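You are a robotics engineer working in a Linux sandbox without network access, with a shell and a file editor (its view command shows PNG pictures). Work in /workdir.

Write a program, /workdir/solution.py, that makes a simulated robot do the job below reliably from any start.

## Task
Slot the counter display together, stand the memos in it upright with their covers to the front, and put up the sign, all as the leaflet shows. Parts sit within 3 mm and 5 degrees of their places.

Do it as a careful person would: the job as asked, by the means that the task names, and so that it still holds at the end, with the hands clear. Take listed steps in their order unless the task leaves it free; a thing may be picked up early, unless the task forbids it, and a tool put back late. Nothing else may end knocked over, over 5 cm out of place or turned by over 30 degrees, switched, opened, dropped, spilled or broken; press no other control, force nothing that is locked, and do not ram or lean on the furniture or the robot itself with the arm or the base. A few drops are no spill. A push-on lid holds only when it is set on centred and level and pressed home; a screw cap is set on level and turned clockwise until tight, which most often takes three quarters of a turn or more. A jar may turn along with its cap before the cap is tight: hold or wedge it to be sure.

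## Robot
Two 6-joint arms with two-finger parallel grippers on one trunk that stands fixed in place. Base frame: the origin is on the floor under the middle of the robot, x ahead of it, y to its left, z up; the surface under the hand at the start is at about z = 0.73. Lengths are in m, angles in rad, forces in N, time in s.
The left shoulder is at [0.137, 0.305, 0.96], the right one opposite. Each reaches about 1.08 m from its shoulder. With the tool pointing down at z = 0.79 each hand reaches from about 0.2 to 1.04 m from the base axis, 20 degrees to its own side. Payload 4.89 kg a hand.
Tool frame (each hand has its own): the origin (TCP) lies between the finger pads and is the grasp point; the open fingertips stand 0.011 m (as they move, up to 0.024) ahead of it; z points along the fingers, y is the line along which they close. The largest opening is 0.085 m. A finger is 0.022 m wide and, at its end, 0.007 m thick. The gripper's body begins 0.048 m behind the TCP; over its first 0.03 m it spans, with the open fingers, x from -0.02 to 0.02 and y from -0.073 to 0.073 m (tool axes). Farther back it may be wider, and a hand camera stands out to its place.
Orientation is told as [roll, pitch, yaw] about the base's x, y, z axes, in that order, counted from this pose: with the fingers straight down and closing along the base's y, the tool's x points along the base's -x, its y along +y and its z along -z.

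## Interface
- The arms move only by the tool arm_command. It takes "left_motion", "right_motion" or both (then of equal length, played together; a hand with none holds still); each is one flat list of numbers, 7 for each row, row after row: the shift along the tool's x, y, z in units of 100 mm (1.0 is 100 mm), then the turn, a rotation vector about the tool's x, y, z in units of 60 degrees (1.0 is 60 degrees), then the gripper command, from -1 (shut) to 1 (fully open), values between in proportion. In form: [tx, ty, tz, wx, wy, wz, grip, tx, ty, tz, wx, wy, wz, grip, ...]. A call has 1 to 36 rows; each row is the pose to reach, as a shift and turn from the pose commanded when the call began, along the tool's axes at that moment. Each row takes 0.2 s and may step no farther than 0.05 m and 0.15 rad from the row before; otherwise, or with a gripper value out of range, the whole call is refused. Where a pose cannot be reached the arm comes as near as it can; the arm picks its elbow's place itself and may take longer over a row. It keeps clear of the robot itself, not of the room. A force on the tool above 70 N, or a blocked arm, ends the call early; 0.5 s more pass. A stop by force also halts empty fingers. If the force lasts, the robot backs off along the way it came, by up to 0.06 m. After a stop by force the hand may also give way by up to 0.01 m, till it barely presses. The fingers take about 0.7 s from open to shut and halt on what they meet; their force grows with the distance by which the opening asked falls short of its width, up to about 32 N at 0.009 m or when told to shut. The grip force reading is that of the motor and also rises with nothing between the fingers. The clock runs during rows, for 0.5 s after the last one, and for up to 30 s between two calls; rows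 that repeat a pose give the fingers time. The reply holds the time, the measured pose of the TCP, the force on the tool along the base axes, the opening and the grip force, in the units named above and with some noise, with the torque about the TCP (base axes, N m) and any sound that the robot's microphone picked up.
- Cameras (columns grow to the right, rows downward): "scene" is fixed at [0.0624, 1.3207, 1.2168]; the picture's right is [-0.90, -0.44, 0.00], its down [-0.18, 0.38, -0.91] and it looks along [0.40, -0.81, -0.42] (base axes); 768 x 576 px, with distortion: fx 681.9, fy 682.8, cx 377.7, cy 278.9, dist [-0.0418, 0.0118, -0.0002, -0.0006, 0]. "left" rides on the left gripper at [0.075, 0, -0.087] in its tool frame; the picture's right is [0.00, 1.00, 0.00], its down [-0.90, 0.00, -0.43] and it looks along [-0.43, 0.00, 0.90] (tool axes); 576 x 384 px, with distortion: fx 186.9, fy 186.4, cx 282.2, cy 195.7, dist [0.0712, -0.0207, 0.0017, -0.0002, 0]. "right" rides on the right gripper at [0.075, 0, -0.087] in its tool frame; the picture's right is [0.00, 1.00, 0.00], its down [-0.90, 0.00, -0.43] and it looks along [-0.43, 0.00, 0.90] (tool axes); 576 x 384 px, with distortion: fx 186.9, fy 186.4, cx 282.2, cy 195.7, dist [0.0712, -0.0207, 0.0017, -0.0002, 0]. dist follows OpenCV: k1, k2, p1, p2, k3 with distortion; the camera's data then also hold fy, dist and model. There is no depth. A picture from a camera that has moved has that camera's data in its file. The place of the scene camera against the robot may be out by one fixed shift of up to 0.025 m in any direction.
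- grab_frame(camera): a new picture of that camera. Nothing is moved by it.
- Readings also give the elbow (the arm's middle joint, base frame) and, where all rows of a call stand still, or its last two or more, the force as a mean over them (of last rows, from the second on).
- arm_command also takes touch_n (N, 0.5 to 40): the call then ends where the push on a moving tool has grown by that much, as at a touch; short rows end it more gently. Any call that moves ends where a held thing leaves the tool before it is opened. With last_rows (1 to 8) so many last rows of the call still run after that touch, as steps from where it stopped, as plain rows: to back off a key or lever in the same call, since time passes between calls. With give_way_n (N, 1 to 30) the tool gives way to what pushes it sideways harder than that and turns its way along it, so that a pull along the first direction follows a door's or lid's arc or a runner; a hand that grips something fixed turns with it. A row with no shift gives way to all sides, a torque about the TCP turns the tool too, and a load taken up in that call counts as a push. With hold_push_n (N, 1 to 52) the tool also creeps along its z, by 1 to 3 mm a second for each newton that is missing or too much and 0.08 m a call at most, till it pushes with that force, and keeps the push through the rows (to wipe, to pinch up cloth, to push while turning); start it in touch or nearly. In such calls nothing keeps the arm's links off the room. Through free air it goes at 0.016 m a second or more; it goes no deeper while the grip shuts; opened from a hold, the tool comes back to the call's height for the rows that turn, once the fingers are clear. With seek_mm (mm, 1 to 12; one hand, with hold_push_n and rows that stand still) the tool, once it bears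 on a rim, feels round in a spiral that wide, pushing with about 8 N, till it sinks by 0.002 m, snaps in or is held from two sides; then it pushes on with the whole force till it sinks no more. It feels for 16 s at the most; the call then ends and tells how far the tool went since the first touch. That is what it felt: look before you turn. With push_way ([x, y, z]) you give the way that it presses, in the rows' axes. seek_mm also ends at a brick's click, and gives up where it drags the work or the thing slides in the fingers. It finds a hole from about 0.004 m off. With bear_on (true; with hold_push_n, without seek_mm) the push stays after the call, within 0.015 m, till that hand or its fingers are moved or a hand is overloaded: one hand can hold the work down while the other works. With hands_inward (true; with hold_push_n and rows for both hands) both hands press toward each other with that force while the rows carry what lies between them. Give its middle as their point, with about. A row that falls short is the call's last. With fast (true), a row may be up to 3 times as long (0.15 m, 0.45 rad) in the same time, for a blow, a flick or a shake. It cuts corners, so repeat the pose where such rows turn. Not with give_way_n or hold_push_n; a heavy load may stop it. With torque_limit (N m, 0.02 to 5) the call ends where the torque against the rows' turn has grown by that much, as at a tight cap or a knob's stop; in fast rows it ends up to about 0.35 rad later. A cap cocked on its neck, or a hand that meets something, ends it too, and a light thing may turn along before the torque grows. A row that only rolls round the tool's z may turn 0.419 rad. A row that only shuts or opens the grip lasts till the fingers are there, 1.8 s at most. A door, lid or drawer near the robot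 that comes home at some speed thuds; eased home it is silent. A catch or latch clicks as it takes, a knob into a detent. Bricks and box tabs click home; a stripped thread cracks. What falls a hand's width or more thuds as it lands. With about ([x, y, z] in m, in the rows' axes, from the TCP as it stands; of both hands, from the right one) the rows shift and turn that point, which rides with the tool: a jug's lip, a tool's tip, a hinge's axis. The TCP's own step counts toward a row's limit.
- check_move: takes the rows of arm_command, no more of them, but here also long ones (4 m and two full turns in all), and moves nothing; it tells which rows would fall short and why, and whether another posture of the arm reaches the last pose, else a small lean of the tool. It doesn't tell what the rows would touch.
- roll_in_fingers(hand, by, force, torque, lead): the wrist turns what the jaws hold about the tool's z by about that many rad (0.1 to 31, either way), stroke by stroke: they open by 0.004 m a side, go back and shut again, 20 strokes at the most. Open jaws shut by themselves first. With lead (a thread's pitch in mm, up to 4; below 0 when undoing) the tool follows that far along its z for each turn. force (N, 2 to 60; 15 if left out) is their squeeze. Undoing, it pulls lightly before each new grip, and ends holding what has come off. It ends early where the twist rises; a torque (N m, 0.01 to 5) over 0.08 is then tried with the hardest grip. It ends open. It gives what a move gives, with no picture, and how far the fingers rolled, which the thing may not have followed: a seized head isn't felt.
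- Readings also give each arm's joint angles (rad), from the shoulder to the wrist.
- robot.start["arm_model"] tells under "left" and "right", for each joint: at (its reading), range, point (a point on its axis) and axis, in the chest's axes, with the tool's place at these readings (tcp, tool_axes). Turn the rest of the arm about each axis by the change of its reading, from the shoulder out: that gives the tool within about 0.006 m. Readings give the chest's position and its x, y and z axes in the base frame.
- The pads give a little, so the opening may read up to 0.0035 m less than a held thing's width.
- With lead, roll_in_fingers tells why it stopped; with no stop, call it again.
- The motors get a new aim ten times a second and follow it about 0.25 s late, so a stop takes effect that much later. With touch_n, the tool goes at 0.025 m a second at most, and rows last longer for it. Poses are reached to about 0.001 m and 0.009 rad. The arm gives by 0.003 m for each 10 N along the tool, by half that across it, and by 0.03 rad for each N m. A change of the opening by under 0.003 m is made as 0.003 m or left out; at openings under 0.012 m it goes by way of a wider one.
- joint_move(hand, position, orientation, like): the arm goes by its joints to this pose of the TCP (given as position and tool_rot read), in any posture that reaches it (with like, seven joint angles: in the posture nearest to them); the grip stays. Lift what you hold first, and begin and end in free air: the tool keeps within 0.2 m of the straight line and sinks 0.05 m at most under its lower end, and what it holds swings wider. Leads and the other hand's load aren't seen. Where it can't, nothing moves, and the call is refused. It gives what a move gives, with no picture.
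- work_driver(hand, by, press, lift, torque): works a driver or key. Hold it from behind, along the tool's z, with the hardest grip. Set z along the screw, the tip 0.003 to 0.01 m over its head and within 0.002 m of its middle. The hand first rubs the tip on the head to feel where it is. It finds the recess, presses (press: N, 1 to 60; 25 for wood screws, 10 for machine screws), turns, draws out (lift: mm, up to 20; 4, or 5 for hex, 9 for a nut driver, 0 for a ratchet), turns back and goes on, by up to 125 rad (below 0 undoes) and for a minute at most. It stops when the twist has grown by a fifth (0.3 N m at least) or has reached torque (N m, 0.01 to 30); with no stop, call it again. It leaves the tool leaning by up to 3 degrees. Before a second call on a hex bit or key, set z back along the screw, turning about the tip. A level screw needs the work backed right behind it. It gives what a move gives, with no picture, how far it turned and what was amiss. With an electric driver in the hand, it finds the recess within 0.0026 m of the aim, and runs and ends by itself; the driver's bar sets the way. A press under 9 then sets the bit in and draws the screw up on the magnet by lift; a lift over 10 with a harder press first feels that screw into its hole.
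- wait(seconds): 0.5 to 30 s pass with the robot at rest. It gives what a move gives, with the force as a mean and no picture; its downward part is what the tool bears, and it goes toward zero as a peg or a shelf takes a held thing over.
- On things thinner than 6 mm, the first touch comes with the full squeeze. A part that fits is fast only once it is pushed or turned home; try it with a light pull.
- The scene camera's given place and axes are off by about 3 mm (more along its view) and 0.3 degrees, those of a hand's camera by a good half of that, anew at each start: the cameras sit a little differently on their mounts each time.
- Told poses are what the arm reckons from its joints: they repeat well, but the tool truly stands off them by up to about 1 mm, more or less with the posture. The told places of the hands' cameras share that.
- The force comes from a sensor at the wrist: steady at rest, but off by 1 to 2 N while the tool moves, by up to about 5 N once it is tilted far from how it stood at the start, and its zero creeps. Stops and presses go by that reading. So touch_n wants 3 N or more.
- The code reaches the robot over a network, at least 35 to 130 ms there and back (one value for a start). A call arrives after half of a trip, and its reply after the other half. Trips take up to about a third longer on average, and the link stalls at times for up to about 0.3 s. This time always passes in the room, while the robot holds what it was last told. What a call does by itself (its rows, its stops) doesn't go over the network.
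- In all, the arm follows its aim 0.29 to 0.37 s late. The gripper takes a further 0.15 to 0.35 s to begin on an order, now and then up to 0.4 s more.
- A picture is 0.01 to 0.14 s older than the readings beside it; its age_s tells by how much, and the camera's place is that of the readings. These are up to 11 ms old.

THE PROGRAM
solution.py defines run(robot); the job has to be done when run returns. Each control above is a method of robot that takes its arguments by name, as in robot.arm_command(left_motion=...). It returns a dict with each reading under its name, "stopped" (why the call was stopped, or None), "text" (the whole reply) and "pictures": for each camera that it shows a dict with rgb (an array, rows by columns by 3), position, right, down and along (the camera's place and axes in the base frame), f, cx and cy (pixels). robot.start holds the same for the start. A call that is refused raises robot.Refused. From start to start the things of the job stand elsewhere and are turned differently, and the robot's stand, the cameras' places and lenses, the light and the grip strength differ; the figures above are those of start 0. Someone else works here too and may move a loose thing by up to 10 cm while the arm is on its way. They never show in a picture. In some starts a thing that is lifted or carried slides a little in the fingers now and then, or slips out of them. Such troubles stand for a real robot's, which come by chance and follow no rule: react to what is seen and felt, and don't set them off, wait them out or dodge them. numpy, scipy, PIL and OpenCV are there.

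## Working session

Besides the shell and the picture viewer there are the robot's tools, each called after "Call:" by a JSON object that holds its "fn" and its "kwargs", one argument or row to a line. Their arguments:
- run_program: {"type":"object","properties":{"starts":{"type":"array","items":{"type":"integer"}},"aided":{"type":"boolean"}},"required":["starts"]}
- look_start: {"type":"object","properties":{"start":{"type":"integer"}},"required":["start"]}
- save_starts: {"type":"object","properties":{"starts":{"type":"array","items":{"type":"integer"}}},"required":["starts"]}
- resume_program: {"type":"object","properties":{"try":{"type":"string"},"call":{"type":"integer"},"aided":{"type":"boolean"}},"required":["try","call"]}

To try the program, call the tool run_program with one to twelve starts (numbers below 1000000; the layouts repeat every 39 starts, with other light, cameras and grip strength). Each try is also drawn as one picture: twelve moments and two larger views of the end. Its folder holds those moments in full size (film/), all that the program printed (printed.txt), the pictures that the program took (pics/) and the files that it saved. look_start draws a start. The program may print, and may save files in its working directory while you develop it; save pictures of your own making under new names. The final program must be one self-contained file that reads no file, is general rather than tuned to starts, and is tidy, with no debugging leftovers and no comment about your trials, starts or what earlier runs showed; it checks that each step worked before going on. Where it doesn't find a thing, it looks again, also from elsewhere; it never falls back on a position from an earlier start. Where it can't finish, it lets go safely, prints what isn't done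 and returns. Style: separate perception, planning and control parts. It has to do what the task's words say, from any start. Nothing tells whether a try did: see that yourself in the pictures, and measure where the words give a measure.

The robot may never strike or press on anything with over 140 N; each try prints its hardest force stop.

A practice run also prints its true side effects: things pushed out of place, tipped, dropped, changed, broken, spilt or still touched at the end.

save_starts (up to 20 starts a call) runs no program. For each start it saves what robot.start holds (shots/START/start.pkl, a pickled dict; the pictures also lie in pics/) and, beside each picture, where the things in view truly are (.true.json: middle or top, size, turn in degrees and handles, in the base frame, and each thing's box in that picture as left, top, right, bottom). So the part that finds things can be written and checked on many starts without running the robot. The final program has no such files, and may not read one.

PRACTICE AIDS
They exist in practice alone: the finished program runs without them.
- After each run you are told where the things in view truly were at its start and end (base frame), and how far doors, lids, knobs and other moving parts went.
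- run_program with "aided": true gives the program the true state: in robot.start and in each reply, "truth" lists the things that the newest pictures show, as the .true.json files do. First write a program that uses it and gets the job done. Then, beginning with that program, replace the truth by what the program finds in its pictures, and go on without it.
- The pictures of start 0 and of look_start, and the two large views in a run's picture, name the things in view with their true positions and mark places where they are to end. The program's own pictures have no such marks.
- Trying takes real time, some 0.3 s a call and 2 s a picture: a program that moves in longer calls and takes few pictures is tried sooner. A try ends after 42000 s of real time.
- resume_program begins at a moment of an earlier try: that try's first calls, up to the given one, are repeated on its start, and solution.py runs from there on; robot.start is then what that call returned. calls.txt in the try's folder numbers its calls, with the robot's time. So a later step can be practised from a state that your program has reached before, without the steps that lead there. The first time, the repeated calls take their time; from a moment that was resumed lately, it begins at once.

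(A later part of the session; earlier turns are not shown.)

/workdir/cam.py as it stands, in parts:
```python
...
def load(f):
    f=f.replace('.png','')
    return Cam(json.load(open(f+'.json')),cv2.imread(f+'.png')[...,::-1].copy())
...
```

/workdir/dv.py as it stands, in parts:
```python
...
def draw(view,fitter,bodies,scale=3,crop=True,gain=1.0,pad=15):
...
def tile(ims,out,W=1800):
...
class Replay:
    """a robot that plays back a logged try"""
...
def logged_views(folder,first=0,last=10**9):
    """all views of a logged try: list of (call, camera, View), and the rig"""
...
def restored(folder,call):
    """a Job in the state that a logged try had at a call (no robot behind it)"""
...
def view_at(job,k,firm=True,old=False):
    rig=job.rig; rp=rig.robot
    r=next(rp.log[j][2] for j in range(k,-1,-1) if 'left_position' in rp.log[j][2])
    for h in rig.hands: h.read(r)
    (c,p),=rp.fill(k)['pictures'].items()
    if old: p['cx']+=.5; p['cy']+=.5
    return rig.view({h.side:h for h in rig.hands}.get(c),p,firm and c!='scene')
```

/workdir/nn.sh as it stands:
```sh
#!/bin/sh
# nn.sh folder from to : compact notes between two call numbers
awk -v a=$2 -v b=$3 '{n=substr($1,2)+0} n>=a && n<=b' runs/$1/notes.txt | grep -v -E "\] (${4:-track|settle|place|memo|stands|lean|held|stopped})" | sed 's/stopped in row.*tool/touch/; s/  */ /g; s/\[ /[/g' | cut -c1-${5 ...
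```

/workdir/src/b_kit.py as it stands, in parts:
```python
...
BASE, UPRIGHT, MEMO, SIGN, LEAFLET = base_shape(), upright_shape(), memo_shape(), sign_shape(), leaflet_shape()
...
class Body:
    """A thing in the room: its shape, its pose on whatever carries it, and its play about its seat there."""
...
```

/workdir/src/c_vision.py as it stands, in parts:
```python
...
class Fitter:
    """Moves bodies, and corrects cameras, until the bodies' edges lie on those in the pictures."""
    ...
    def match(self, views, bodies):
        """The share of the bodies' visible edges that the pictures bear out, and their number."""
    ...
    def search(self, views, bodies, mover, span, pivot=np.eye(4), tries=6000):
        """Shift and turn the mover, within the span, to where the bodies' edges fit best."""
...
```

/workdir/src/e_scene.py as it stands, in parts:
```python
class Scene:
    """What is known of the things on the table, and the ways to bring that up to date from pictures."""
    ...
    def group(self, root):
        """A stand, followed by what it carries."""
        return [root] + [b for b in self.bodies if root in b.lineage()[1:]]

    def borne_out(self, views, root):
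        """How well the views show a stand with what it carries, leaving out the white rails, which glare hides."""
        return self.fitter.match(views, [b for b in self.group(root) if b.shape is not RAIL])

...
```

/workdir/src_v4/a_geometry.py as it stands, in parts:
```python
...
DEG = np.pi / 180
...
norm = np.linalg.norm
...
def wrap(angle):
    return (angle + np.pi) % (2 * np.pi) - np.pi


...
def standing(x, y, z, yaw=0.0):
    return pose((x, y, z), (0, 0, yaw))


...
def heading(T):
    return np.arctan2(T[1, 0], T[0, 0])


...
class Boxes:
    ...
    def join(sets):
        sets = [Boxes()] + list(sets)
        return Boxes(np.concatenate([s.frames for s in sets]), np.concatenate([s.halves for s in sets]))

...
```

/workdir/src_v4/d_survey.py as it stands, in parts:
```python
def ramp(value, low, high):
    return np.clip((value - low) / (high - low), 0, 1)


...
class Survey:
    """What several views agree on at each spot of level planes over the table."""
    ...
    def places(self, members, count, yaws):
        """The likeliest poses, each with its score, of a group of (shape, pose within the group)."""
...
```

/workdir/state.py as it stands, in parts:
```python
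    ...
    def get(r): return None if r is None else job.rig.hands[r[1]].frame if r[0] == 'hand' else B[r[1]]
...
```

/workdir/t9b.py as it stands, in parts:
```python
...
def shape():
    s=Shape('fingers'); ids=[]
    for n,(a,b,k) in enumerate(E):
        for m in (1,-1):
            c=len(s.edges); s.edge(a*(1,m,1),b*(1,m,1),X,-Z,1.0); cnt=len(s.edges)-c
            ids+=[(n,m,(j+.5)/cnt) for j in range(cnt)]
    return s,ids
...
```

```bash
cd /workdir && cat > t22.py <<'E'
import glob,re,numpy as np
np.set_printoptions(precision=1,suppress=True,linewidth=170)
num=lambda s:[float(x) for x in re.findall(r'-?\d+\.?\d*',s)]
out={}
for f in sorted(glob.glob('runs/01[56]_*/notes.txt')):
    seq=[];name=None
    def flush():
        if seq: out.setdefault(name.rstrip('1234 '),[]).append((f[5:17],name,list(seq)))
        seq.clear()
    for l in open(f):
        if '] ==' in l: flush(); name=re.search(r'== (.*?) (left|right)',l).group(1)
        if '] sits' in l: v=num(l.split(']',1)[1]); sit=v
        if '] pressed' in l:
            v=num(l.split(']',1)[1]); x,dz=v[1],v[4]; top=106 if 'upright' in name else 122 if 'sign' in name else 127 if 'memo' in name else 40
            h=sit[3]-np.radians(sit[6])*x-(1-np.cos(np.radians(sit[5])))*top/2
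            seq.append('%d:%+.1f%s(%.0f)'%(x,h+dz,'*' if 'True' in l else '',v[7]))
    flush()
for k,L in out.items():
    print('##',k)
    for f,n,s in L[:200]: print(f[2]+f[9:],n[-1],' '.join(s[-4:]),end=' || ')
    print()
E
python3 t22.py
```

```text
## upright
5156 3 19:+0.3*(1) || 5158 1 19:+0.6*(2) || 5158 3 19:+0.3*(1) || 5159 3 19:-0.6(10) || 5163 1 19:-0.3(9) || 5163 2 19:-0.5(7) || 5163 4 19:+0.2(13) || 5167 2 19:+0.9*(1) || 5167 3 19:+0.4*(1) || 5167 4 19:+0.7*(1) || 6202 1 19:+0.6(11) || 6202 3 19:+0.5(13) || 6206 2 19:+0.2*(0) || 6206 4 19:+0.1*(2) || 6207 2 19:+0.3(11) || 6210 1 19:+0.5*(1) || 6210 3 19:+0.7(11) || 6215 1 19:+0.0*(2) || 6219 1 19:-1.2(8) || 6225 2 19:+0.9*(1) || 6225 4 19:+0.9*(1) 19:+1.5*(0) || 6229 2 19:+1.1(12) || 
## name rail
5156 l -88:+0.9(6) -22:+0.3*(1) -22:+0.6*(0) -22:+0.4*(0) || 5158 l -66:+0.1*(1) || 5159 l -88:-0.6(8) || 5163 l -94:+2.3(4) -66:-0.2(10) || 5167 l 0:+18.4*(1) -11:+18.1*(0) -22:+0.4(6) -22:+0.4*(1) || 5168 l -88:-0.1(12) -22:-0.4(10) || 6196 l -81:-0.6(8) 11:+0.2*(2) || 6198 l 22:-0.6(12) || 6199 l -66:+0.2*(2) || 6202 l -91:+11.5(-0) -94:+1.2(12) || 6206 l -88:+0.3(12) 22:-0.1*(2) || 6207 l -88:+9.2(1) -88:-0.6(12) || 6210 l -88:+8.5(1) -88:+0.5(13) -66:+0.5(11) || 6212 l 0:+0.4*(2) 0:+0.3*(2) 0:+0.6*(2) 0:+0.4*(2) || 6219 l -88:-0.6(5) || 6225 l -77:+1.1*(1) 22:+0.6*(2) || 6229 l -94:+0.8(7) || 
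## rail
5156 3 -88:+0.5*(2) || 5157 1 -94:+1.3(13) || 5157 2 -94:+15.1*(1) -94:+1.8(13) -22:+1.7*(1) || 5157 3 22:+21.2*(3) 22:+21.5*(1) 66:+21.2*(3) 22:+21.3*(2) || 5157 3 -88:+2.0*(2) -22:+1.6*(1) || 5158 1 -88:+0.7*(2) || 5158 2 -88:+0.7*(2) || 5158 3 -88:+0.6*(2) || 5159 1 -88:+10.0(3) -88:-0.5(14) || 5159 2 -88:-0.5(14) || 5159 3 -88:-0.9(10) || 5163 1 -15:-0.5(9) || 5163 2 -84:-0.5(7) || 5163 3 -91:-0.1(13) || 5167 1 -88:+0.8(9) -77:+0.7*(2) || 5167 3 -88:+0.5*(1) || 6196 1 -88:+0.6(14) -22:-0.0(11) || 6198 1 -88:-0.4(11) -66:-0.6(12) || 6198 3 -66:-0.5(10) || 6199 1 -88:+0.3(4) -22:-0.1*(1) || 6199 2 -88:+0.0*(3) -22:-0.1*(1) || 6199 3 -88:+0.1*(2) -22:-0.1*(1) || 6202 1 -81:+0.7(12) -4:+0.9(12) || 6202 2 25:+0.5(13) || 6202 3 91:+1.7(10) -88:+0.4*(2) || 6206 1 -88:+2.6(7) -88:-0.1*(1) || 6206 3 -88:+0.1*(2) || 6207 1 -88:-0.5(13) -15:-1.1(11) || 6207 2 74:-1.0(10) 74:-1.0(14) 74:-1.0(15) 74:-1.2(16) || 6210 1 0:+0.8(13) 0:+0.7(17) 0:+0.7(20) 0:+0.6(22) || 6219 1 -88:+15.6(5) -88:-0.6(6) -22:-0.8(10) || 6219 3 -88:-1.0(10) -4:-1.2(8) || 6225 1 -88:+1.0*(1) -77:+0.9*(2) -66:+0.6*(1) || 6225 2 -88:+1.0(11) || 6225 3 -88:+1.2(13) || 6229 1 -81:+0.3(12) -84:+0.6(12) || 6229 2 0:+0.6(12) -7:+0.7*(3) -7:+0.8*(3) -7:+0.3(14) || 6229 3 -21:+0.5(12) -21:+0.5(15) -10:+0.3(16) -10:+0.7(16) || 
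## sign
5156 n 0:+11.6*(4) 0:+11.6*(4) 0:+11.6*(4) 0:+11.6*(5) || 5156 n 0:+11.6*(4) 0:+11.8*(4) 0:+11.6*(5) 0:+11.7*(5) || 5156 n 0:+11.9*(4) 0:+11.7*(3) 0:+11.8*(4) 0:+11.8*(4) || 5156 n 0:+11.7*(4) 0:+11.7*(5) 0:+11.6*(3) 0:+11.7*(4) || 5156 n 0:+11.8*(3) 0:+11.7*(4) 0:+11.6*(4) 0:+11.7*(5) || 5156 n 0:+11.8*(4) 0:+11.9*(5) 0:+11.7*(4) 0:+11.8*(4) || 5156 n 0:+11.7*(4) 0:+11.7*(4) 0:+11.7*(5) 0:+11.8*(5) || 5156 n 0:+11.6*(4) 0:+11.7*(4) 0:+11.7*(4) 0:+11.6*(4) || 5156 n 0:+11.8*(5) 0:+11.8*(4) 0:+11.6*(5) 0:+11.6*(6) || 5156 n 0:+11.7*(5) 0:+11.9*(5) 0:+11.7*(5) 0:+11.8*(5) || 5157 n 3:+12.9*(4) 3:+13.0*(4) 3:+12.9*(4) 3:+13.2*(5) || 5157 n 3:+13.2*(3) 3:+13.2*(3) 3:+13.1*(4) 3:+13.0*(4) || 5157 n 3:+13.1*(3) 3:+12.9*(4) 3:+13.1*(4) 3:+13.1*(4) || 5157 n 3:+12.8*(4) 3:+12.8*(4) 3:+12.8*(4) 3:+13.1*(3) || 5157 n 3:+13.3*(2) 3:+12.9*(4) 3:+13.0*(5) 3:+13.0*(4) || 5157 n 3:+13.2*(4) 3:+12.9*(4) 3:+12.9*(4) 3:+12.9*(4) || 5157 n 3:+13.0*(4) 3:+13.1*(3) 3:+13.1*(4) 3:+13.1*(4) || 5157 n 3:+13.0*(4) 3:+12.8*(4) 3:+12.8*(4) 3:+13.1*(4) || 5157 n 3:+13.1*(4) 3:+13.2*(4) 3:+13.1*(4) 3:+13.2*(4) || 5158 n 0:+11.6*(2) 0:+11.6*(1) 0:+11.6*(1) 0:+11.8*(2) || 5158 n 0:+11.9*(1) 0:+11.8*(1) 0:+11.4*(2) 0:+11.5*(2) || 5158 n 0:+11.5*(1) 0:+11.6*(2) 0:+11.4*(2) 0:+11.7*(2) || 5158 n 0:+11.7*(2) 0:+11.8*(2) 0:+11.7*(2) 0:+11.7*(1) || 5158 n 0:+11.6*(2) 0:+11.7*(2) 0:+11.6*(2) 0:+11.7*(2) || 5158 n 0:+11.5*(2) 0:+11.7*(1) 0:+11.5*(2) 0:+11.7*(4) || 5158 n 0:+11.5*(2) 0:+11.8*(2) 0:+11.8*(3) 0:+11.6*(2) || 5158 n 0:+11.6*(2) 0:+11.8*(2) 0:+11.7*(2) 0:+11.6*(3) || 5158 n 0:+11.6*(2) 0:+11.4*(1) 0:+11.7*(2) 0:+11.6*(4) || 5158 n 0:+11.6*(2) 0:+11.9*(4) 0:+11.7*(2) 0:+11.7*(3) || 5159 n 0:+10.7*(2) 0:+10.8*(2) 0:+11.0*(2) 0:+10.8*(2) || 5159 n 0:+11.2*(2) 0:+11.1*(2) 0:+11.0*(2) 0:+10.9*(2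) || 5159 n 0:+10.5*(2) 0:+10.7*(2) 0:+10.7*(2) 0:+10.7*(2) || 5159 n 0:+11.0*(2) 0:+10.9*(2) 0:+11.0*(2) 0:+10.8*(2) || 5159 n 0:+10.9*(1) 0:+11.0*(2) 0:+10.9*(2) 0:+10.6*(2) || 5159 n 0:+10.8*(2) 0:+11.0*(2) 0:+10.9*(2) 0:+11.0*(2) || 5159 n 0:+10.7*(2) 0:+11.0*(1) 0:+10.9*(2) 0:+10.8*(2) || 5159 n 0:+10.9*(2) 0:+10.7*(2) 0:+10.8*(2) 0:+10.5*(2) || 5159 n 0:+10.8*(1) 0:+10.6*(2) 0:+10.9*(2) 0:+10.8*(2) || 5163 n 0:+11.6*(2) 0:+11.7*(2) 0:+11.7*(2) 0:+11.8*(3) || 5163 n 0:+11.5*(2) 0:+11.6*(3) 0:+11.7*(2) 0:+11.6*(4) || 5163 n 0:+11.6*(2) 0:+11.8*(2) 0:+11.7*(5) 0:+11.6*(4) || 5163 n 0:+11.6*(2) 0:+11.3*(1) 0:+11.5*(1) 0:+11.6*(4) || 5163 n 0:+11.6*(2) 0:+11.6*(3) 0:+11.7*(4) 0:+11.5*(5) || 5163 n 0:+11.7*(2) 0:+11.4*(2) 0:+11.5*(4) 0:+11.7*(4) || 5163 n 0:+11.8*(2) 0:+11.6*(3) 0:+11.6*(4) 0:+11.6*(4) || 5163 n 0:+11.6*(2) 0:+11.5*(2) 0:+11.4*(4) 0:+11.8*(5) || 5163 n 0:+11.5*(2) 0:+11.8*(3) 0:+11.8*(2) 0:+11.9*(3) || 5163 n 0:+11.4*(2) 0:+11.5*(1) 0:+11.7*(4) 0:+11.6*(5) || 
## orange memo of row
6202 3 -22:+0.1(14) -22:+0.0(13) || 
## teal memo of row
6219 2 28:+0.3*(2) || 
```

```bash
cd /workdir && ./nn.sh 016_start212 343 400 "settle|memo|place|stands|held" 170 | grep -v "track" | head -40; python3 - <<'E'
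from dv import *
rp=Replay('runs/016_start212'); ims=[cv2.imread(rp.index[k]) for k in (398,399,400)]
rp=Replay('runs/016_start210'); ims+=[cv2.imread(rp.index[k]) for k in (378,379,380)]
tile([i if i.shape[1]<700 else cv2.resize(i,(512,384)) for i in ims],'v/a.jpg',W=1664)
E
```

```text
[346] lean [-0.06 0.34 -0. -0.29 0. -0.08]
[349] gripped 3.90 [0.8 1.2 0.2] [2. -0.1 0.61 0.05 0.34 -0.14]
[351] lifted [1. 2.1 -1. ] 0.55 376 0.50 413
[351] handover [747.26 -84.47 1025.8 103.15 122.93 -21.61] [88. 0. 47.85 180. -0. 0. ]
[355] locate name rail 0.78 0.74 [-0.34 0.95 0.16 0.04 0.16 -0.09] 0.81/77 0.77/143
[360] gripped 3.90 [0. 0.4 0.4] [-0.13 -0.15 0.46 -0.16 0.04 -0. ]
[365] watcher [41.73 222.08 198.11]
[369] locate name rail 0.73 0.69 [0.59 -0.43 0.07 -0.18 -0.17 -0.04] 0.76/36 0.74/234 0.59/27
[373] locate name rail 0.74 0.70 [0.17 -0.33 0.44 -0.19 -0.15 0.05] 0.75/39 0.76/187 0.60/33
[377] aimed (0, 0) [0.48 0.11 -0.26 0.17 0.31 -0.05]
[381] locate name rail 0.58 0.66 [-0.27 -0.27 2.45 0.1 1.89 -0.16] 0.71/29 0.71/138 0.59/9
[381] slid False 28.00 [-0.26 0.3 33.48 -0.01 2.27 0.13] [1.9 1.6 3.4] 7.27
[386] locate name rail 0.72 0.68 0.36 [0.16 -0.02 0.12 -0.14 0.08 -0.05] 0.71/85 0.72/152 0.72/11
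[386] sits name rail 0.72 [1.11 0.66 33.57] 39.69 [-0.82 2.42 -0.02]
[389] pressed right 14 [-88. -0. 63.66] False -17.80 [0.3 -2.1 6.3]
[393] locate name rail 0.25 0.62 0.64 [0.34 -3.73 -22.7 -3.72 -0.05 0.17] 0.79/117 0.61/102 0.75/105
[393] sits name rail 0.64 [0.11 -0.77 10.5 ] 16.03 [-3.56 2.13 -0.04]
[396] stopped touch got [0.8 0.3 0.5]
[396] pressed right 14 [-88. 0. 63.66] True -13.02 [0.8 0.3 0.5]
[400] locate name rail 0.22 0.76 0.56 [0.65 -0.22 -13.49 0.32 -2.15 0.01] 0.74/65 0.93/94 0.60/38
[400] sits name rail 0.76 [-0.96 -1.69 -4.51] -4.12 [-1.83 0.13 -0.1 ]
```

View /workdir/v/a.jpg

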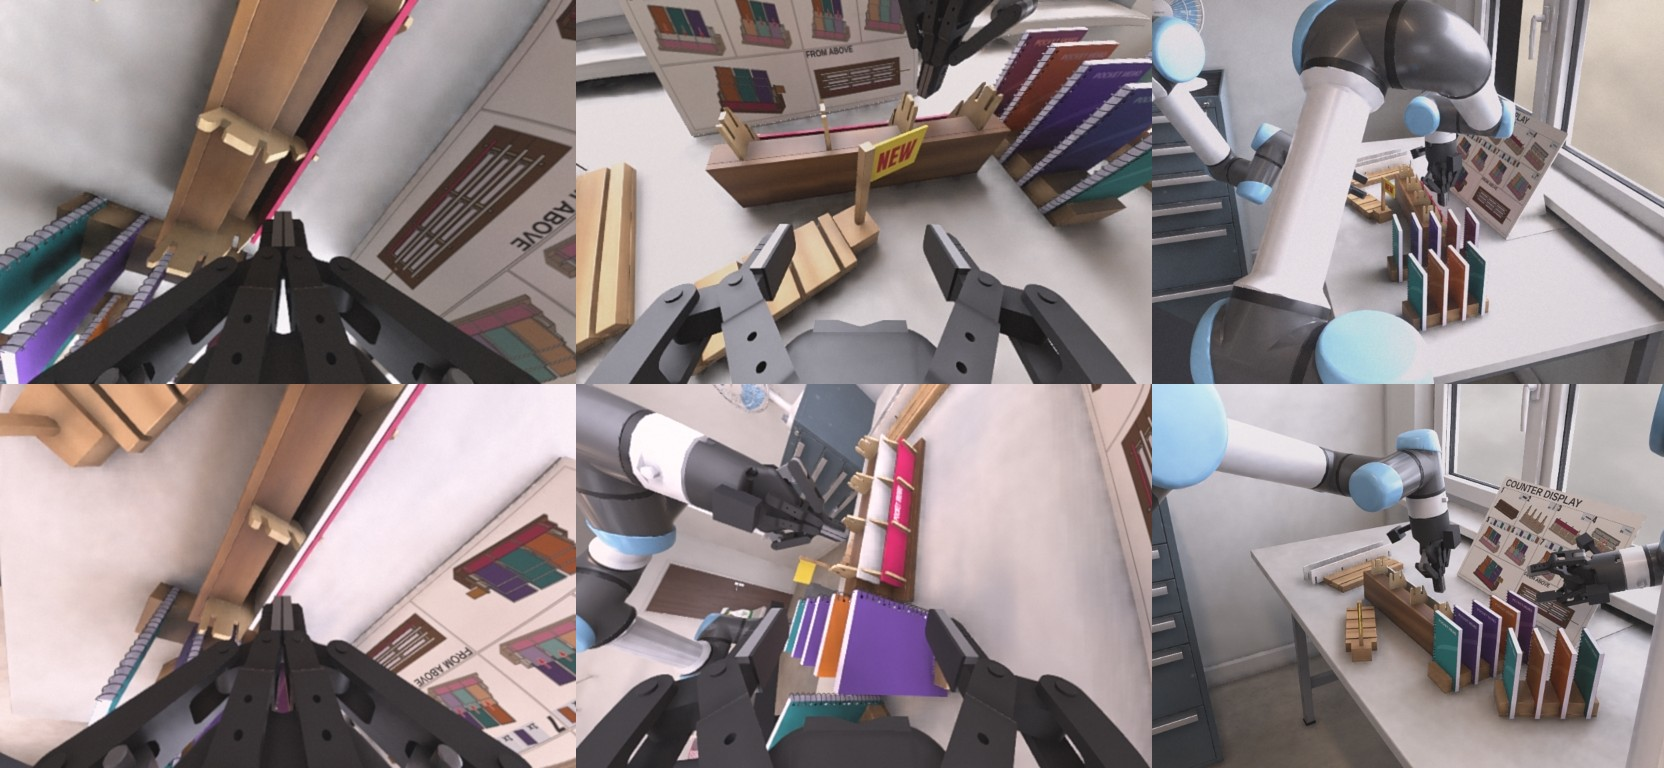

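```bash
cd /workdir && grep -H "scene camera" runs/016*/notes.txt | sed 's/  */ /g; s/runs.016_start//; s/.notes.txt//'; cat > t23.py <<'E'
from dv import *
job=restored('016_start215',int(sys.argv[1])); v=view_at(job,int(sys.argv[2]))
im=draw(v,job.scene.fitter,job.scene.bodies,scale=2); cv2.imwrite('v/a.jpg',im)
for r in job.scene.stands.values(): print(r.shape.name, job.scene.borne_out([v],r))
E
grep -n STATE runs/016_start215/notes.txt | head -5; grep -E "mounts|found|fingers" runs/016_start215/notes.txt
```

```text
196:[47] scene camera [-15.07 0.5 -3.35 0.06 0.18 0.28] 0.76 3484
198:[41] scene camera [-16.54 -6.78 -2.72 -0.2 0.05 -0.14] 0.76 4387
199:[41] scene camera [ 21.99 3.66 -14.83 -0.13 0.11 0.21] 0.71 3294
202:[46] scene camera [ 13.7 -17.62 3.76 -0.35 -0.01 0.07] 0.70 4391
206:[41] scene camera [ 2.2 2.71 -17.77 0.04 0.02 0.1 ] 0.68 966
207:[44] scene camera [21.07 -3.49 -1.55 -0.1 -0.12 -0.28] 0.74 3716
210:[45] scene camera [ -9.35 7.56 -22.43 -0.18 -0.14 -0. ] 0.73 1392
212:[143] scene camera [-12.08 1.03 -6.08 0. -0.04 0.04] 0.71 2941
215:[41] scene camera [0. 0. 0. 0. 0. 0.] 0.00 0
219:[44] scene camera [ 2.08 8.29 -20.48 -0.23 -0.08 0.4 ] 0.78 3597
225:[41] scene camera [-11.48 3.72 -12.78 -0.16 0.11 0.03] 0.73 3823
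229:[44] scene camera [ 7.68 3.99 -8.66 -0.38 0.03 -0.12] 0.73 3572
3:[4] STATE 
24:[41] STATE 
25:[41] STATE 
40:[63] STATE 
77:[104] STATE 
[0] fingers [-1.27 -1.    3.03 -0.01  0.12  0.08] 0.77 138
[1] fingers [ 1.46  1.05 -1.25 -0.05  0.05  0.  ] 0.87 138
[39] mounts [-1.21 -0.36  3.1   0.17  0.22  0.07] [ 1.51  1.42 -0.73 -0.13 -0.02 -0.12] 0.71 14197
[39] found ra [449. 786.  13.] 0.64 lo [470. 250. 101.] 0.66 sh [379.  72. 120.] 0.71 up [296. 503.  18.] 0.68 ba [480. 508.  95.] 0.79 le [631. 449. -94.] 0.44
    self.travel(*found)
```

```bash
cd /workdir && echo 212; grep -E "place leaf|TROUBLE|found|base move|shift" runs/016_start212/notes.txt | head -16 | cut -c1-220; echo 210; ./nn.sh 016_start210 45 80 "settle|memo|xx" 190 | head -24; echo 202;  grep -n TROUBLE runs/016_start202/notes.txt; grep -B8 "came along" runs/016_start202/notes.txt | sed 's/  */ /g' | cut -c1-170; ./nn.sh 016_start202 380 412 "memo|stands|track|held" 150
```

```text
212
[19] place leaflet 0.29/0.54(318,-525,-45) 0.00/0.49(650,940,136) 0.32/0.48(293,-500,-45) 0.19/0.47(338,251,-135) 0.19/0.46(436,770,-45) 0.00/0.46(626,963,136)
[34] place leaflet 0.28/0.55(325,-531,-45) 0.24/0.54(341,-548,-44) 0.00/0.52(534,975,136) 0.00/0.52(562,952,136) 0.00/0.50(662,928,136) 0.00/0.49(610,980,136)
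[34] TROUBLE survey not found: leaflet
[51] place leaflet 0.25/0.51(318,-527,-45) 0.20/0.50(340,-548,-45) 0.00/0.49(626,963,136) 0.18/0.49(590,557,-128) 0.00/0.49(654,936,136) 0.30/0.47(288,-496,-45)
[66] place leaflet 0.25/0.53(318,-527,-45) 0.20/0.52(340,-548,-45) 0.00/0.51(530,979,136) 0.00/0.51(554,960,136) 0.00/0.50(502,1008,136) 0.00/0.50(630,964,136)
[66] TROUBLE survey not found: leaflet
[83] place leaflet 0.24/0.55(344,-564,-44) 0.29/0.55(327,-547,-45) 0.00/0.48(670,911,136) 0.24/0.47(791,-72,-134) 0.17/0.47(348,154,-135) 0.00/0.47(662,-616,43)
[87] TROUBLE survey there is no free way for the arm
[102] place leaflet 0.24/0.55(354,-540,-44) 0.00/0.49(690,912,136) 0.00/0.49(670,932,136) 0.00/0.48(582,1012,136) 0.00/0.47(614,980,136) 0.18/0.47(355,273,-135)
[117] place leaflet 0.24/0.57(354,-540,-44) 0.00/0.51(670,932,136) 0.00/0.51(642,964,136) 0.00/0.50(618,984,136) 0.00/0.50(658,1064,136) 0.53/0.50(945,-180,-130)
[141] found ra [1019.  175.  -27.] 0.67 lo [ 609. -234.   39.] 0.67 sh [ 481. -320. -131.] 0.64 up [806.  75. -28.] 0.66 ba [ 852. -114.   48.] 0.75 le [ 946. -181. -130.] 0.48
[143] base move 46.59 19.07 [-22.8   37.98  -9.26]
[143] shift right [  15.09   25.8    72.65   -0.   -172.     -0.  ] [-23.26  35.76   0.     0.     0.    -7.49]
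[443] TROUBLE name rail the part does not sit in its place
[445] TROUBLE name rail no hand can bring the part to its seat
[447] TROUBLE name rail no hand can bring the part to its seat
210
[45] scene camera [-9.35 7.56 -22.43 -0.18 -0.14 -0. ] 0.73 1392
[45] STATE 
[45] base move 43.21 18.32 [-30.07 24.07 7.92]
[45] shift left [-15. 25.8 72.66 0. 180. 0. ] [-30.07 24.07 0. 0. 0. 7.92]
[48] track base 0.79 460 [0.29 1.05 0.01] | 0.79 460 [-0. -0.2 0.3]
[48] stands 0.73/205 0.60/31 0.00/0 0.61/1635 0.77/528 0.49/48
[50] track base 0.10 302 [4.12 -6.76 -0.61] | 0.10 302 [0. -0. 0.]
[50] lost base 0.10 302
[55] place base 0.72/0.64(929,-22,38) 0.41/0.59(906,-40,38) 0.40/0.50(953,-3,38) 0.44/0.44(996,30,38) 0.17/0.36(881,-54,35) 0.16/0.34(919,-13,25)
[55] track base 0.75 865 [-0.24 0.61 -0. ] | 0.00 0 [0. 0. 0.] | 0.84 358 [-0.2 0.2 -0.1] | 0.69 507 [0. -0.1 -0.3]
[55] TROUBLE base the base has been moved
[55] STATE 
[57] base move 47.68 24.02 [-41.77 96.04 8.05]
[57] shift right [-0.22 25.8 72.62 0. 160. 0. ] [-41.77 96.04 0. 0. 0. 8.05]
[61] track base 0.81 370 [0.44 -1.15 0.05] | 0.81 370 [-0. -0. 0.]
[61] stands 0.74/470 0.83/162 0.00/0 0.67/1210 0.84/584 0.20/47
[63] track base 0.78 343 [0.17 0.26 -0.02] | 0.78 343 [-0. -0.2 0.2]
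[66] gripped 36.70 [-0.2 1.1 -0.6] [-0.64 0.27 -0.07 -0.17 -0.11 0.15]
[73] track base 0.82 496 [0.1 -0.79 0.03] | 0.79 343 [-0.1 -0. 0.1] | 0.90 153 [0.1 -0.3 -1.7]
[73] STATE 
[73] == upright 1 right [27. 0. 101.85 0. 180. 0. ]
[76] track upright rack 0.65 1001 [0.28 -0.17 -0.02] | 0.65 1001 [-0. -0.1 0.2]
[76] stands 0.70/516 0.73/88 0.85/19 0.67/1749 0.85/239 0.55/17
[78] track upright rack 0.68 987 [-0.21 0.04 0.05] | 0.68 987 [-0. -0.1 0.2]
202
329:[413] TROUBLE rail 3 the rail rack came along
348:[445] TROUBLE rail 3 the part cannot be brought to its seat as it is held
[390] == rail 3 left [-92.16 0. 46.65 173.03 -0. 49.61]
[395] track rail rack 0.76 292 [ 0.12 -0.4 0.06] | 0.67 438 [0.1 0. 0.3]
[395] stands 0.72/620 0.82/657 0.78/532 0.73/402 0.65/1480 0.39/178
[397] track rail rack 0.76 286 [ 0.07 -0.13 0.04] | 0.63 428 [0.2 0.1 0.7]
[397] lean [ 0.05 -0.57 0. 3.95 0. -0.09]
[407] settle 7 11.37
[408] gripped 3.80 [0.2 0.4 0.3] [-0.7 6.03 -3.79 1.11 0.03 -0.04]
[410] lifted [-0.1 1.4 0.5] 0.76 286 0.19 287
[413] TROUBLE rail 3 the rail rack came along
[380] watcher None
[382] locate rail 0.89 0.85 0.81 [-0.03 0. 0.03 0. 0. 0. ] 0.90/124 0.88/155
[382] sits rail 0.89 [0.27 0.12 0.44] 1.01 [-0.27 -0.22 0.03]
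[384] settle 0 0.93
[385] pressed left 14 [25.51 -2.03 65.78] False -0.02 [-1.2 1.5 12.7]
[386] watcher [-205.77 211.13 191.84]
[390] locate rail 0.72 0.68 0.64 [-0.08 -0.01 0.06 -0.07 0.01 -0.01] 0.75/83 0.71/225 0.00/0
[390] sits rail 0.72 [0.28 0.05 0.53] 0.73 [-0.83 -0.07 -0.02]
[390] STATE 
[390] == rail 3 left [-92.16 0. 46.65 173.03 -0. 49.61]
[397] lean [0.05 -0.57 0. 3.95 0. -0.09]
[407] settle 7 11.37
[408] gripped 3.80 [0.2 0.4 0.3] [-0.7 6.03 -3.79 1.11 0.03 -0.04]
[410] lifted [-0.1 1.4 0.5] 0.76 286 0.19 287
```

```bash
cd /workdir && grep -h "found" runs/01[3-6]*/notes.txt | grep -v TROUBLE | python3 -c "
import sys,re,numpy as np
seen=set()
for l in sys.stdin:
    v=[np.array([float(x) for x in s.split()]) for s in re.findall(r'\[([-\d\. ]+)\]',l)[1:]]
    if len(v)!=6: continue
    key=tuple((v[4][:2]/10).round())
    if key in seen: continue
    seen.add(key); c=np.mean([a[:2] for a in v[:5]],0); d=v[5][:2]-c
    print(v[5], 'from centroid %.0f'%np.hypot(*d), 'from base %.0f'%np.hypot(*(v[5][:2]-v[4][:2])), end=' | ')
"; cat t11.py; cat > t24.py <<'E'
from dv import *
views,rig=logged_views('runs/016_start212',5,34); V=[v for k,c,v in views if c!='scene']
b=Body(LEAFLET,standing(.946,-.181,.73,-130*DEG)); f=Fitter([b])
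ims=[draw(v,f,[b],scale=1,crop=False) for v in V if f.match([v],[b]).count>20]
print([f.match([v],[b]) for v in V]); tile(ims[:6],'v/a.jpg',W=1728)
E
python3 t24.py
```

```text
[ 869. -164. -139.] from centroid 180 from base 128 | [ 815. -112. -127.] from centroid 233 from base 208 | [696. 587. -93.] from centroid 281 from base 148 | [ 820. -213. -139.] from centroid 196 from base 151 | [641. 418. -80.] from centroid 205 from base 179 | [ 958. -244. -140.] from centroid 254 from base 181 | [ 957. -176. -136.] from centroid 236 from base 221 | [ 946. -181. -130.] from centroid 216 from base 115 | [631. 449. -94.] from centroid 218 from base 162 | [ 879. -223. -136.] from centroid 217 from base 135 | [737. 550. -96.] from centroid 275 from base 174 | [ 850. -313. -137.] from centroid 206 from base 174 | """replay the survey of logged tries with the current sources"""
from dv import *
import dv
for f in sys.argv[1:]:
    out=[]; dv.note=lambda *a: out.append(a) if a[0] in("found","fingers",'mounts','scene camera','memo','lettering','lost') or 'rack' in a[0] or a[0] in('base','leaflet') else None
    rp=Replay('runs/'+f); job=Job(rp)
    try: job.get_up(); job.survey(0)
    except Exception as e: print('EXC',repr(e))
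    print(f)
    for a in out:
        if a[0]!='memo': print('  ',*[('%.2f'%x if isinstance(x,float) else x) for x in a])
[Match(share=np.float64(0.4268029968663838), count=81), Match(share=np.float64(0.4479504415966993), count=143), Match(share=np.float64(0.5282033496236478), count=45), Match(share=np.float64(0.42013839464498814), count=33), Match(share=np.float64(0.602335581802006), count=34), Match(share=np.float64(0.5618391745700806), count=125), Match(share=np.float64(0.5767770758975054), count=47), Match(share=np.float64(0.5660369222009181), count=72), Match(share=np.float64(0.21690522597605774), count=25), Match(share=np.float64(0.5031081765374944), count=82), Match(share=np.float64(0.46405959312757705), count=72), Match(share=np.float64(0.5140951659811113), count=107), Match(share=np.float64(0.48403090829421924), count=151), Match(share=np.float64(0.45035817468680955), count=81)]
```

View /workdir/v/a.jpg

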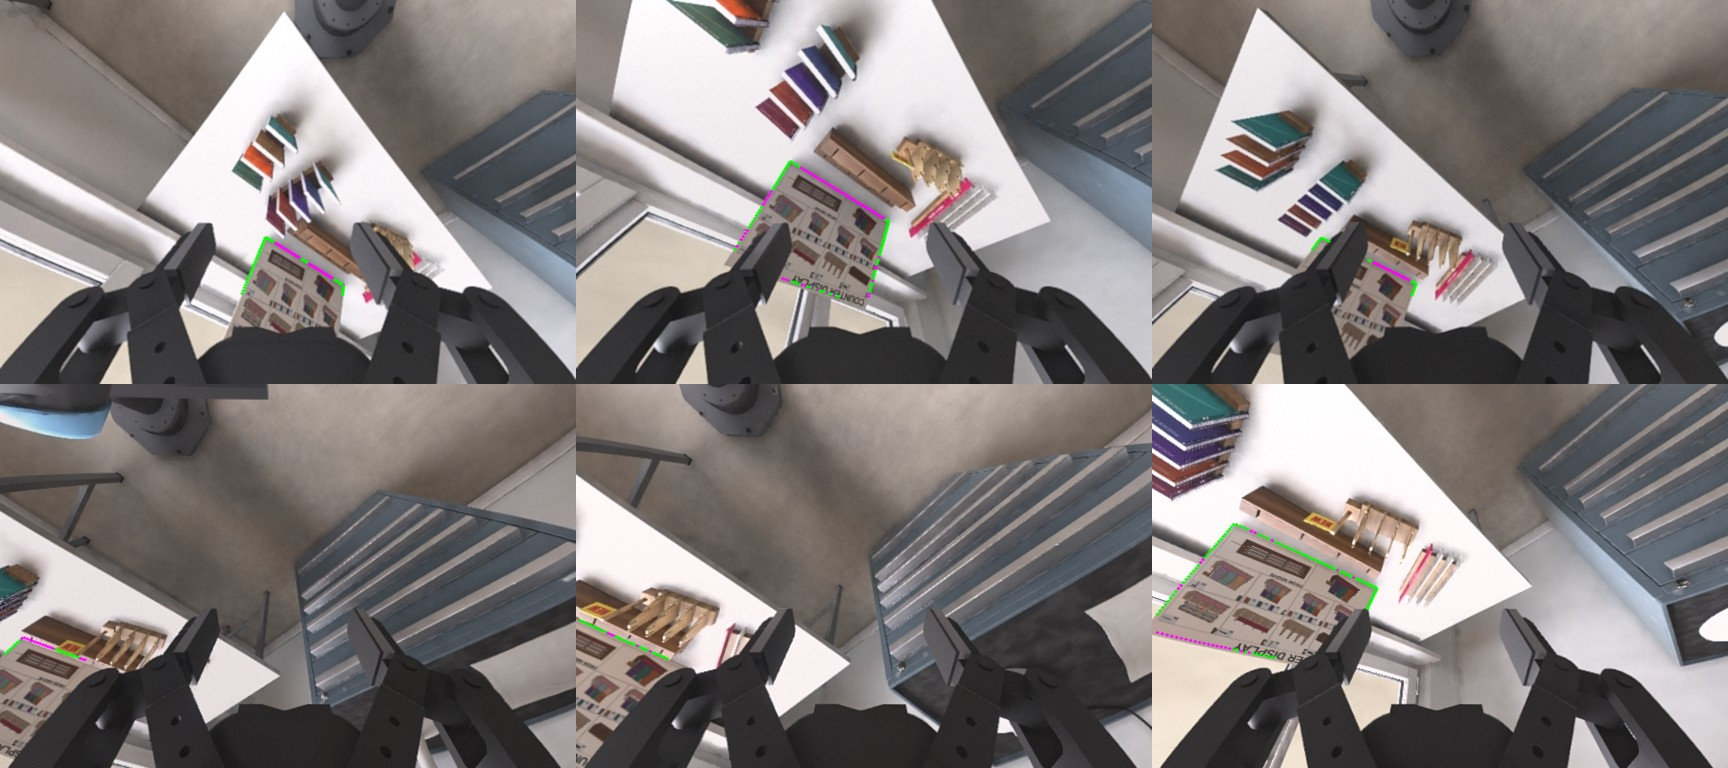

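```bash
cd /workdir && cat > t25.py <<'E'
from dv import *
import dv,re
old=dv.colour_shares
def mk(sig,a,b):
    def f(h):
        d=old(h); L=np.ascontiguousarray(h[...,0]); d['dark']=ramp(L-cv2.GaussianBlur(L,(0,0),sig),a,b); return d
    return f
seen=set()
for f in sorted(glob.glob('runs/01[3-6]*/notes.txt'))[::-1]:
    l=[x for x in open(f) if '] found' in x]
    if not l: continue
    v=[np.array([float(x) for x in s.split()]) for s in re.findall(r'\[([-\d\. ]+)\]',l[0])[1:]]
    if len(v)!=6: continue
    folder=os.path.dirname(f); views,rig=logged_views(folder,4,40); V=[x for k,c,x in views if c!='scene'][:7]
    out=[]
    for fn in (old,mk(8,0,-.3),mk(6,0.02,-.2)):
        dv.colour_shares=fn; S=Survey(V,*Scene.AREA); P=S.places([(LEAFLET,np.eye(4))],14,np.arange(0,360,4)*DEG)
        ok=[norm(T[:2,3]*1000-v[5][:2])<25 and abs(wrap(heading(T)-v[5][2]*DEG))<7*DEG for s,T in P]
        r=ok.index(True) if any(ok) else None
        out.append('rank %s %.2f vs %.2f'%(r,P[r][0] if r is not None else 0,max(s for (s,T),o in zip(P,ok) if not o)))
    print(folder[5:],*out,sep=' | ',flush=True)
E
timeout 570 python3 t25.py
```

```text
016_start229 | rank 0 0.54 vs 0.49 | rank 0 0.47 vs 0.44 | rank 0 0.47 vs 0.47
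016_start225 | rank 0 0.65 vs 0.54 | rank 0 0.57 vs 0.43 | rank 0 0.60 vs 0.46
016_start219 | rank 1 0.50 vs 0.53 | rank 0 0.49 vs 0.47 | rank 0 0.51 vs 0.48
016_start215 | rank 0 0.65 vs 0.53 | rank 0 0.63 vs 0.46 | rank 0 0.63 vs 0.46
016_start212 | rank None 0.00 vs 0.54 | rank 2 0.43 vs 0.47 | rank 2 0.43 vs 0.48
016_start210 | rank 1 0.49 vs 0.50 | rank 0 0.43 vs 0.41 | rank 0 0.44 vs 0.44
016_start207 | rank 0 0.50 vs 0.50 | rank 7 0.41 vs 0.47 | rank 9 0.43 vs 0.48
016_start206 | rank 0 0.65 vs 0.50 | rank 0 0.62 vs 0.44 | rank 0 0.66 vs 0.48
016_start202 | rank 0 0.55 vs 0.48 | rank 0 0.55 vs 0.42 | rank 0 0.56 vs 0.44
016_start199 | rank 0 0.61 vs 0.56 | rank 0 0.62 vs 0.46 | rank 0 0.62 vs 0.49
016_start198 | rank 0 0.67 vs 0.51 | rank 0 0.61 vs 0.42 | rank 0 0.61 vs 0.46
016_start196 | rank 0 0.53 vs 0.48 | rank 0 0.52 vs 0.42 | rank 0 0.52 vs 0.43
```

```bash
cd /workdir && cat > t25.py <<'E'
from dv import *
import dv,re
old=dv.colour_shares
def mk(sig,a,signed):
    def f(h):
        d=old(h); L=np.ascontiguousarray(h[...,0]); d['dark']=np.clip((cv2.GaussianBlur(L,(0,0),sig)-L)/a,-signed,1); return d
    return f
for f in sorted(glob.glob('runs/01[3-6]*/notes.txt'))[::-1]:
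    l=[x for x in open(f) if '] found' in x]
    if not l: continue
    v=[np.array([float(x) for x in s.split()]) for s in re.findall(r'\[([-\d\. ]+)\]',l[0])[1:]]
    if len(v)!=6: print(l[0][:200]); continue
    folder=os.path.dirname(f); views,rig=logged_views(folder,4,40); V=[x for k,c,x in views if c!='scene'][:7]
    out=[]; c=np.mean([a[:2] for a in v[:5]],0)/1000
    for fn in (old,mk(8,.3,0),mk(8,.25,1),mk(8,.15,1)):
        dv.colour_shares=fn; S=Survey(V,c-.6,c+.6); P=S.places([(LEAFLET,np.eye(4))],40,np.arange(0,360,4)*DEG); P=[p for p in P if norm(p[1][:2,3]-c)<.45]
        ok=[norm(T[:2,3]*1000-v[5][:2])<25 and abs(wrap(heading(T)-v[5][2]*DEG))<7*DEG for s,T in P]
        r=ok.index(True) if any(ok) else None
        out.append('rank %s %.2f vs %.2f'%(r,P[r][0] if r is not None else 0,max([s for (s,T),o in zip(P,ok) if not o]+[0])))
    print(folder[5:],*out,sep=' | ',flush=True)
E
time timeout 570 python3 t25.py; grep -h "found" runs/015_start15[67]/notes.txt | head -3
```

```text
016_start229 | rank 0 0.54 vs 0.49 | rank 0 0.47 vs 0.44 | rank 0 0.65 vs 0.47 | rank 0 0.74 vs 0.51
016_start225 | rank 0 0.65 vs 0.56 | rank 0 0.58 vs 0.42 | rank 0 0.81 vs 0.48 | rank 0 0.88 vs 0.55
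016_start219 | rank 1 0.50 vs 0.53 | rank 0 0.49 vs 0.47 | rank 0 0.70 vs 0.51 | rank 0 0.82 vs 0.55
016_start215 | rank 0 0.66 vs 0.51 | rank 0 0.62 vs 0.43 | rank 0 0.77 vs 0.47 | rank 0 0.84 vs 0.52
016_start212 | rank None 0.00 vs 0.50 | rank 2 0.43 vs 0.47 | rank 0 0.59 vs 0.51 | rank 0 0.68 vs 0.57
016_start210 | rank 0 0.49 vs 0.44 | rank 0 0.43 vs 0.41 | rank 0 0.62 vs 0.44 | rank 0 0.70 vs 0.49
016_start207 | rank 0 0.50 vs 0.48 | rank 5 0.41 vs 0.47 | rank 0 0.61 vs 0.50 | rank 0 0.70 vs 0.53
016_start206 | rank 0 0.64 vs 0.50 | rank 0 0.62 vs 0.45 | rank 0 0.88 vs 0.52 | rank 0 1.00 vs 0.56
016_start202 | rank 0 0.54 vs 0.48 | rank 0 0.53 vs 0.42 | rank 0 0.74 vs 0.49 | rank 0 0.83 vs 0.58
016_start199 | rank 0 0.61 vs 0.55 | rank 0 0.62 vs 0.46 | rank 0 0.80 vs 0.62 | rank 0 0.87 vs 0.68
016_start198 | rank 0 0.67 vs 0.47 | rank 0 0.61 vs 0.42 | rank 0 0.80 vs 0.50 | rank 0 0.88 vs 0.55
016_start196 | rank 0 0.52 vs 0.47 | rank 0 0.51 vs 0.41 | rank 0 0.67 vs 0.48 | rank 0 0.75 vs 0.51
real	1m6.892s
user	1m8.792s
sys	0m0.994s
```

```bash
cd /workdir && python3 - <<'E'
import pickle,glob,re,numpy as np
for f in sorted(glob.glob('runs/01[0-6]_*/log.pkl')):
    log=pickle.load(open(f,'rb')); prev=None
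    for k,(name,kw,r) in enumerate(log):
        if r.get('stopped') and 'left the tool' in r['stopped']:
            s=[a for a in kw if a.endswith('motion')][0][:-7]
            print(f[5:17],k,'rows',len(kw[s+'_motion'])//7,r['stopped'][:60],'moved',np.round(1000*(np.array(r[s+'_position'])-prev[s+'_position'])),'w',prev[s+'_grip_width'],'t',r['clock'])
        if 'left_position' in r: prev=r
E
grep -H -A8 DROP runs/016*/notes.txt | grep -E "DROP|locate" | sed 's/  */ /g' | cut -c5-170
```

```text
010_start10/ 650 rows 9 stopped in row 6 (left hand): the held thing left the tool;  moved [   0.   -0. -105.] w 0.008 t 862.0
012_start132 162 rows 5 stopped in row 5 (left hand): the held thing left the tool;  moved [-0.  0. 36.] w 0.0041 t 308.6
013_start157 191 rows 5 stopped in row 5 (right hand): the held thing left the tool; moved [-0. -0. 36.] w 0.0041 t 360.4
013_start157 684 rows 16 stopped in row 12 (right hand): the held thing left the tool moved [-57. 246. 162.] w 0.0041 t 1258.2
013_start160 793 rows 12 stopped in row 9 (left hand): the held thing left the tool;  moved [-66.  -2. 100.] w 0.0088 t 1097.0
015_start157 255 rows 5 stopped in row 5 (left hand): the held thing left the tool;  moved [-1.  0. 36.] w 0.0041 t 471.1
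016_start207 466 rows 10 stopped in row 10 (right hand): the held thing left the tool moved [  35. -264.  -56.] w 0.0041 t 726.5
016_start219 164 rows 17 stopped in row 4 (left hand): the held thing left the tool;  moved [ 0.  0. 46.] w 0.0039 t 296.4
016_start219 228 rows 5 stopped in row 5 (left hand): the held thing left the tool;  moved [ 0.  0. 36.] w 0.0039 t 380.9
016_start219 342 rows 5 stopped in row 5 (left hand): the held thing left the tool;  moved [-0.  0. 36.] w 0.0039 t 537.3
/016_start207/notes.txt:[466] DROP rail [ 751.75 -292.01 993.31 30.19 0.2 -58.23]
/016_start207/notes.txt-[475] locate rail 0.08 0.06 [-0.43 0.18 0.32 0.25 0.06 -0.04] 0.03/222 0.06/214 0.17/184
/016_start219/notes.txt:[164] DROP upright [645.45 16.03 818. -0.01 -0.02 -70.39]
/016_start219/notes.txt-[173] locate upright 0.48 0.51 [-0.87 -0.89 2.32 0.4 -1.23 -0.1 ] 0.40/188 0.54/201 0.71/188
/016_start219/notes.txt:[228] DROP upright [608. -0.81 771.61 0.16 -0.09 -70. ]
/016_start219/notes.txt-[237] locate upright 0.44 0.50 [ 1.89 0.29 1.94 -1.04 0.72 0.08] 0.50/179 0.44/197 0.69/187
/016_start219/notes.txt:[342] DROP rail [996.64 220.58 772.4 -0. -0. -19.77]
/016_start219/notes.txt-[351] locate rail 0.66 0.62 [ 0.6 -0.55 0.19 -0.22 0.02 -0.02] 0.58/190 0.56/190 0.86/191
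```

```bash
cd /workdir; ./nn.sh 013_start157 660 690 "track|settle|stands|place" 140 | tail -14; echo; ./nn.sh 013_start160 770 800 "track|settle|stands|place" 140 | tail -12; python3 - <<'E'
import pickle
for f,k in (('013_start157',684),('013_start160',793),('016_start219',164)):
    log=pickle.load(open(f'/workdir/runs/{f}/log.pkl','rb'))
    for j in range(k-4,k+1):
        n,kw,r=log[j]
        if 'left_position' in r:
            s=[a for a in kw if a.endswith('motion')][0][:-7]
            print(f,j,s,len(kw[s+'_motion'])//7,r[s+'_position'],r[s+'_grip_width'],r[s+'_force'],r['clock'],[v for a,v in r.items() if 'sound' in a or 'hear' in a],(r['stopped'] or '')[:40])
E
```

```text
[665] lowered False 25.40 [0.25 -1.64 24.82 -0.03 0.23 -0.13] [1.2 1.5 1.7]
[666] stopped touch got [0.9 0.7 1. ]
[669] locate rail 0.71 0.67 [-0.12 0.02 -0.07 -0.01 -0.14 -0.03] 0.77/34 0.75/215 0.65/198
[669] held 0.48 [0. 0. -0.05 -0. 0. -0. ] [0.33 0.14 0.12 0.15 0.05 0.05]
[669] lowered True 18.65 [0.28 -1.54 18.4 -0.04 0.1 -0.18] [0.9 0.7 1. ]
[670] stopped touch got [0.7 0.5 0.1]
[673] locate rail 0.71 0.67 [-0.01 -0.04 -0.1 0.04 -0.06 0.01] 0.80/34 0.77/215 0.64/198
[673] held 0.27 [-0. -0. -0.04 -0.01 0.01 0. ] [0.32 0.14 0.12 0.15 0.05 0.05]
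[673] lowered True 18.64 [0.15 -1.55 18.37 -0.01 0.11 -0.16] [0.7 0.5 0.1]
[674] TROUBLE rail 3 the part does not go in
[677] watcher [-36.92 -243.33 132.16]
[681] lost base 0.36 1774
[684] TROUBLE rail 3 the rail has left the fingers
[684] DROP rail [640.54 186.83 981.55 -4.89 -34.18 -68.21]

[777] lowered False 43.87 [-0.48 -0.85 43.03 -0.22 -1.31 0.05] [-0.2 0.1 5.7]
[778] stopped touch got [-3.6 0. 1.1]
[781] locate upright 0.72 0.68 [-0.93 -0.02 0.2 0.18 0.53 -0.31] 0.61/112 0.73/122 0.79/130
[781] held 1.10 [-0.07 0.01 0.04 -0.1 0.02 0.08] [0.33 0.14 0.22 0.12 0.15 0.16]
[781] lowered True 7.56 [-1.94 -0.78 7.4 -0.27 -0.25 -0.17] [-3.6 0. 1.1]
[782] stopped touch got [-4. 0.5 1.7]
[785] locate upright 0.72 0.68 [-0.27 -0.04 0.17 0.08 0.15 -0.01] 0.63/114 0.73/121 0.79/130
[785] held 0.39 [-0.06 0.01 -0.11 -0.05 -0. 0.02] [0.33 0.14 0.21 0.12 0.15 0.16]
[785] lowered True 7.41 [-2.2 -0.82 7.4 -0.35 0.01 -0.21] [-4. 0.5 1.7]
[789] lost base 0.31 1954
[793] TROUBLE upright 4 the upright has left the fingers
[793] DROP upright [498.18 596.94 911.35 5.3 -18. -164.71]
013_start157 683 left 25 [0.3427, 0.5818, 1.1621] 0.0851 [0.1, 0.1, -0.2] 1255.0 [] 
013_start157 684 right 16 [0.6465, 0.1112, 1.0787] 0.0 [-0.4, 1.2, 1.4] 1258.2 ['thud'] stopped in row 12 (right hand): the held
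013_start160 791 right 36 [0.5001, -0.5397, 1.1669] 0.0853 [1.1, 0.0, 0.6] 1092.2 [] 
013_start160 792 right 6 [0.3608, -0.559, 1.1574] 0.0853 [0.0, 0.1, 0.4] 1094.4 [] 
013_start160 793 left 12 [0.4732, 0.6103, 1.0102] 0.0 [-0.5, 0.0, -0.3] 1097.0 ['thud'] stopped in row 9 (left hand): the held t
016_start219 160 left 1 [0.6493, 0.0053, 0.8373] 0.02 [0.2, 0.2, 0.6] 290.8 [] 
016_start219 161 left 4 [0.6493, 0.0053, 0.8374] 0.0039 [0.3, 0.3, 0.5] 292.9 [] 
016_start219 162 left 5 [0.6491, 0.0055, 0.8733] 0.0039 [0.5, -0.3, -0.3] 294.7 [] 
016_start219 164 left 17 [0.6492, 0.0055, 0.9194] 0.0 [0.5, 0.3, -0.1] 296.4 [] stopped in row 4 (left hand): the held t
```

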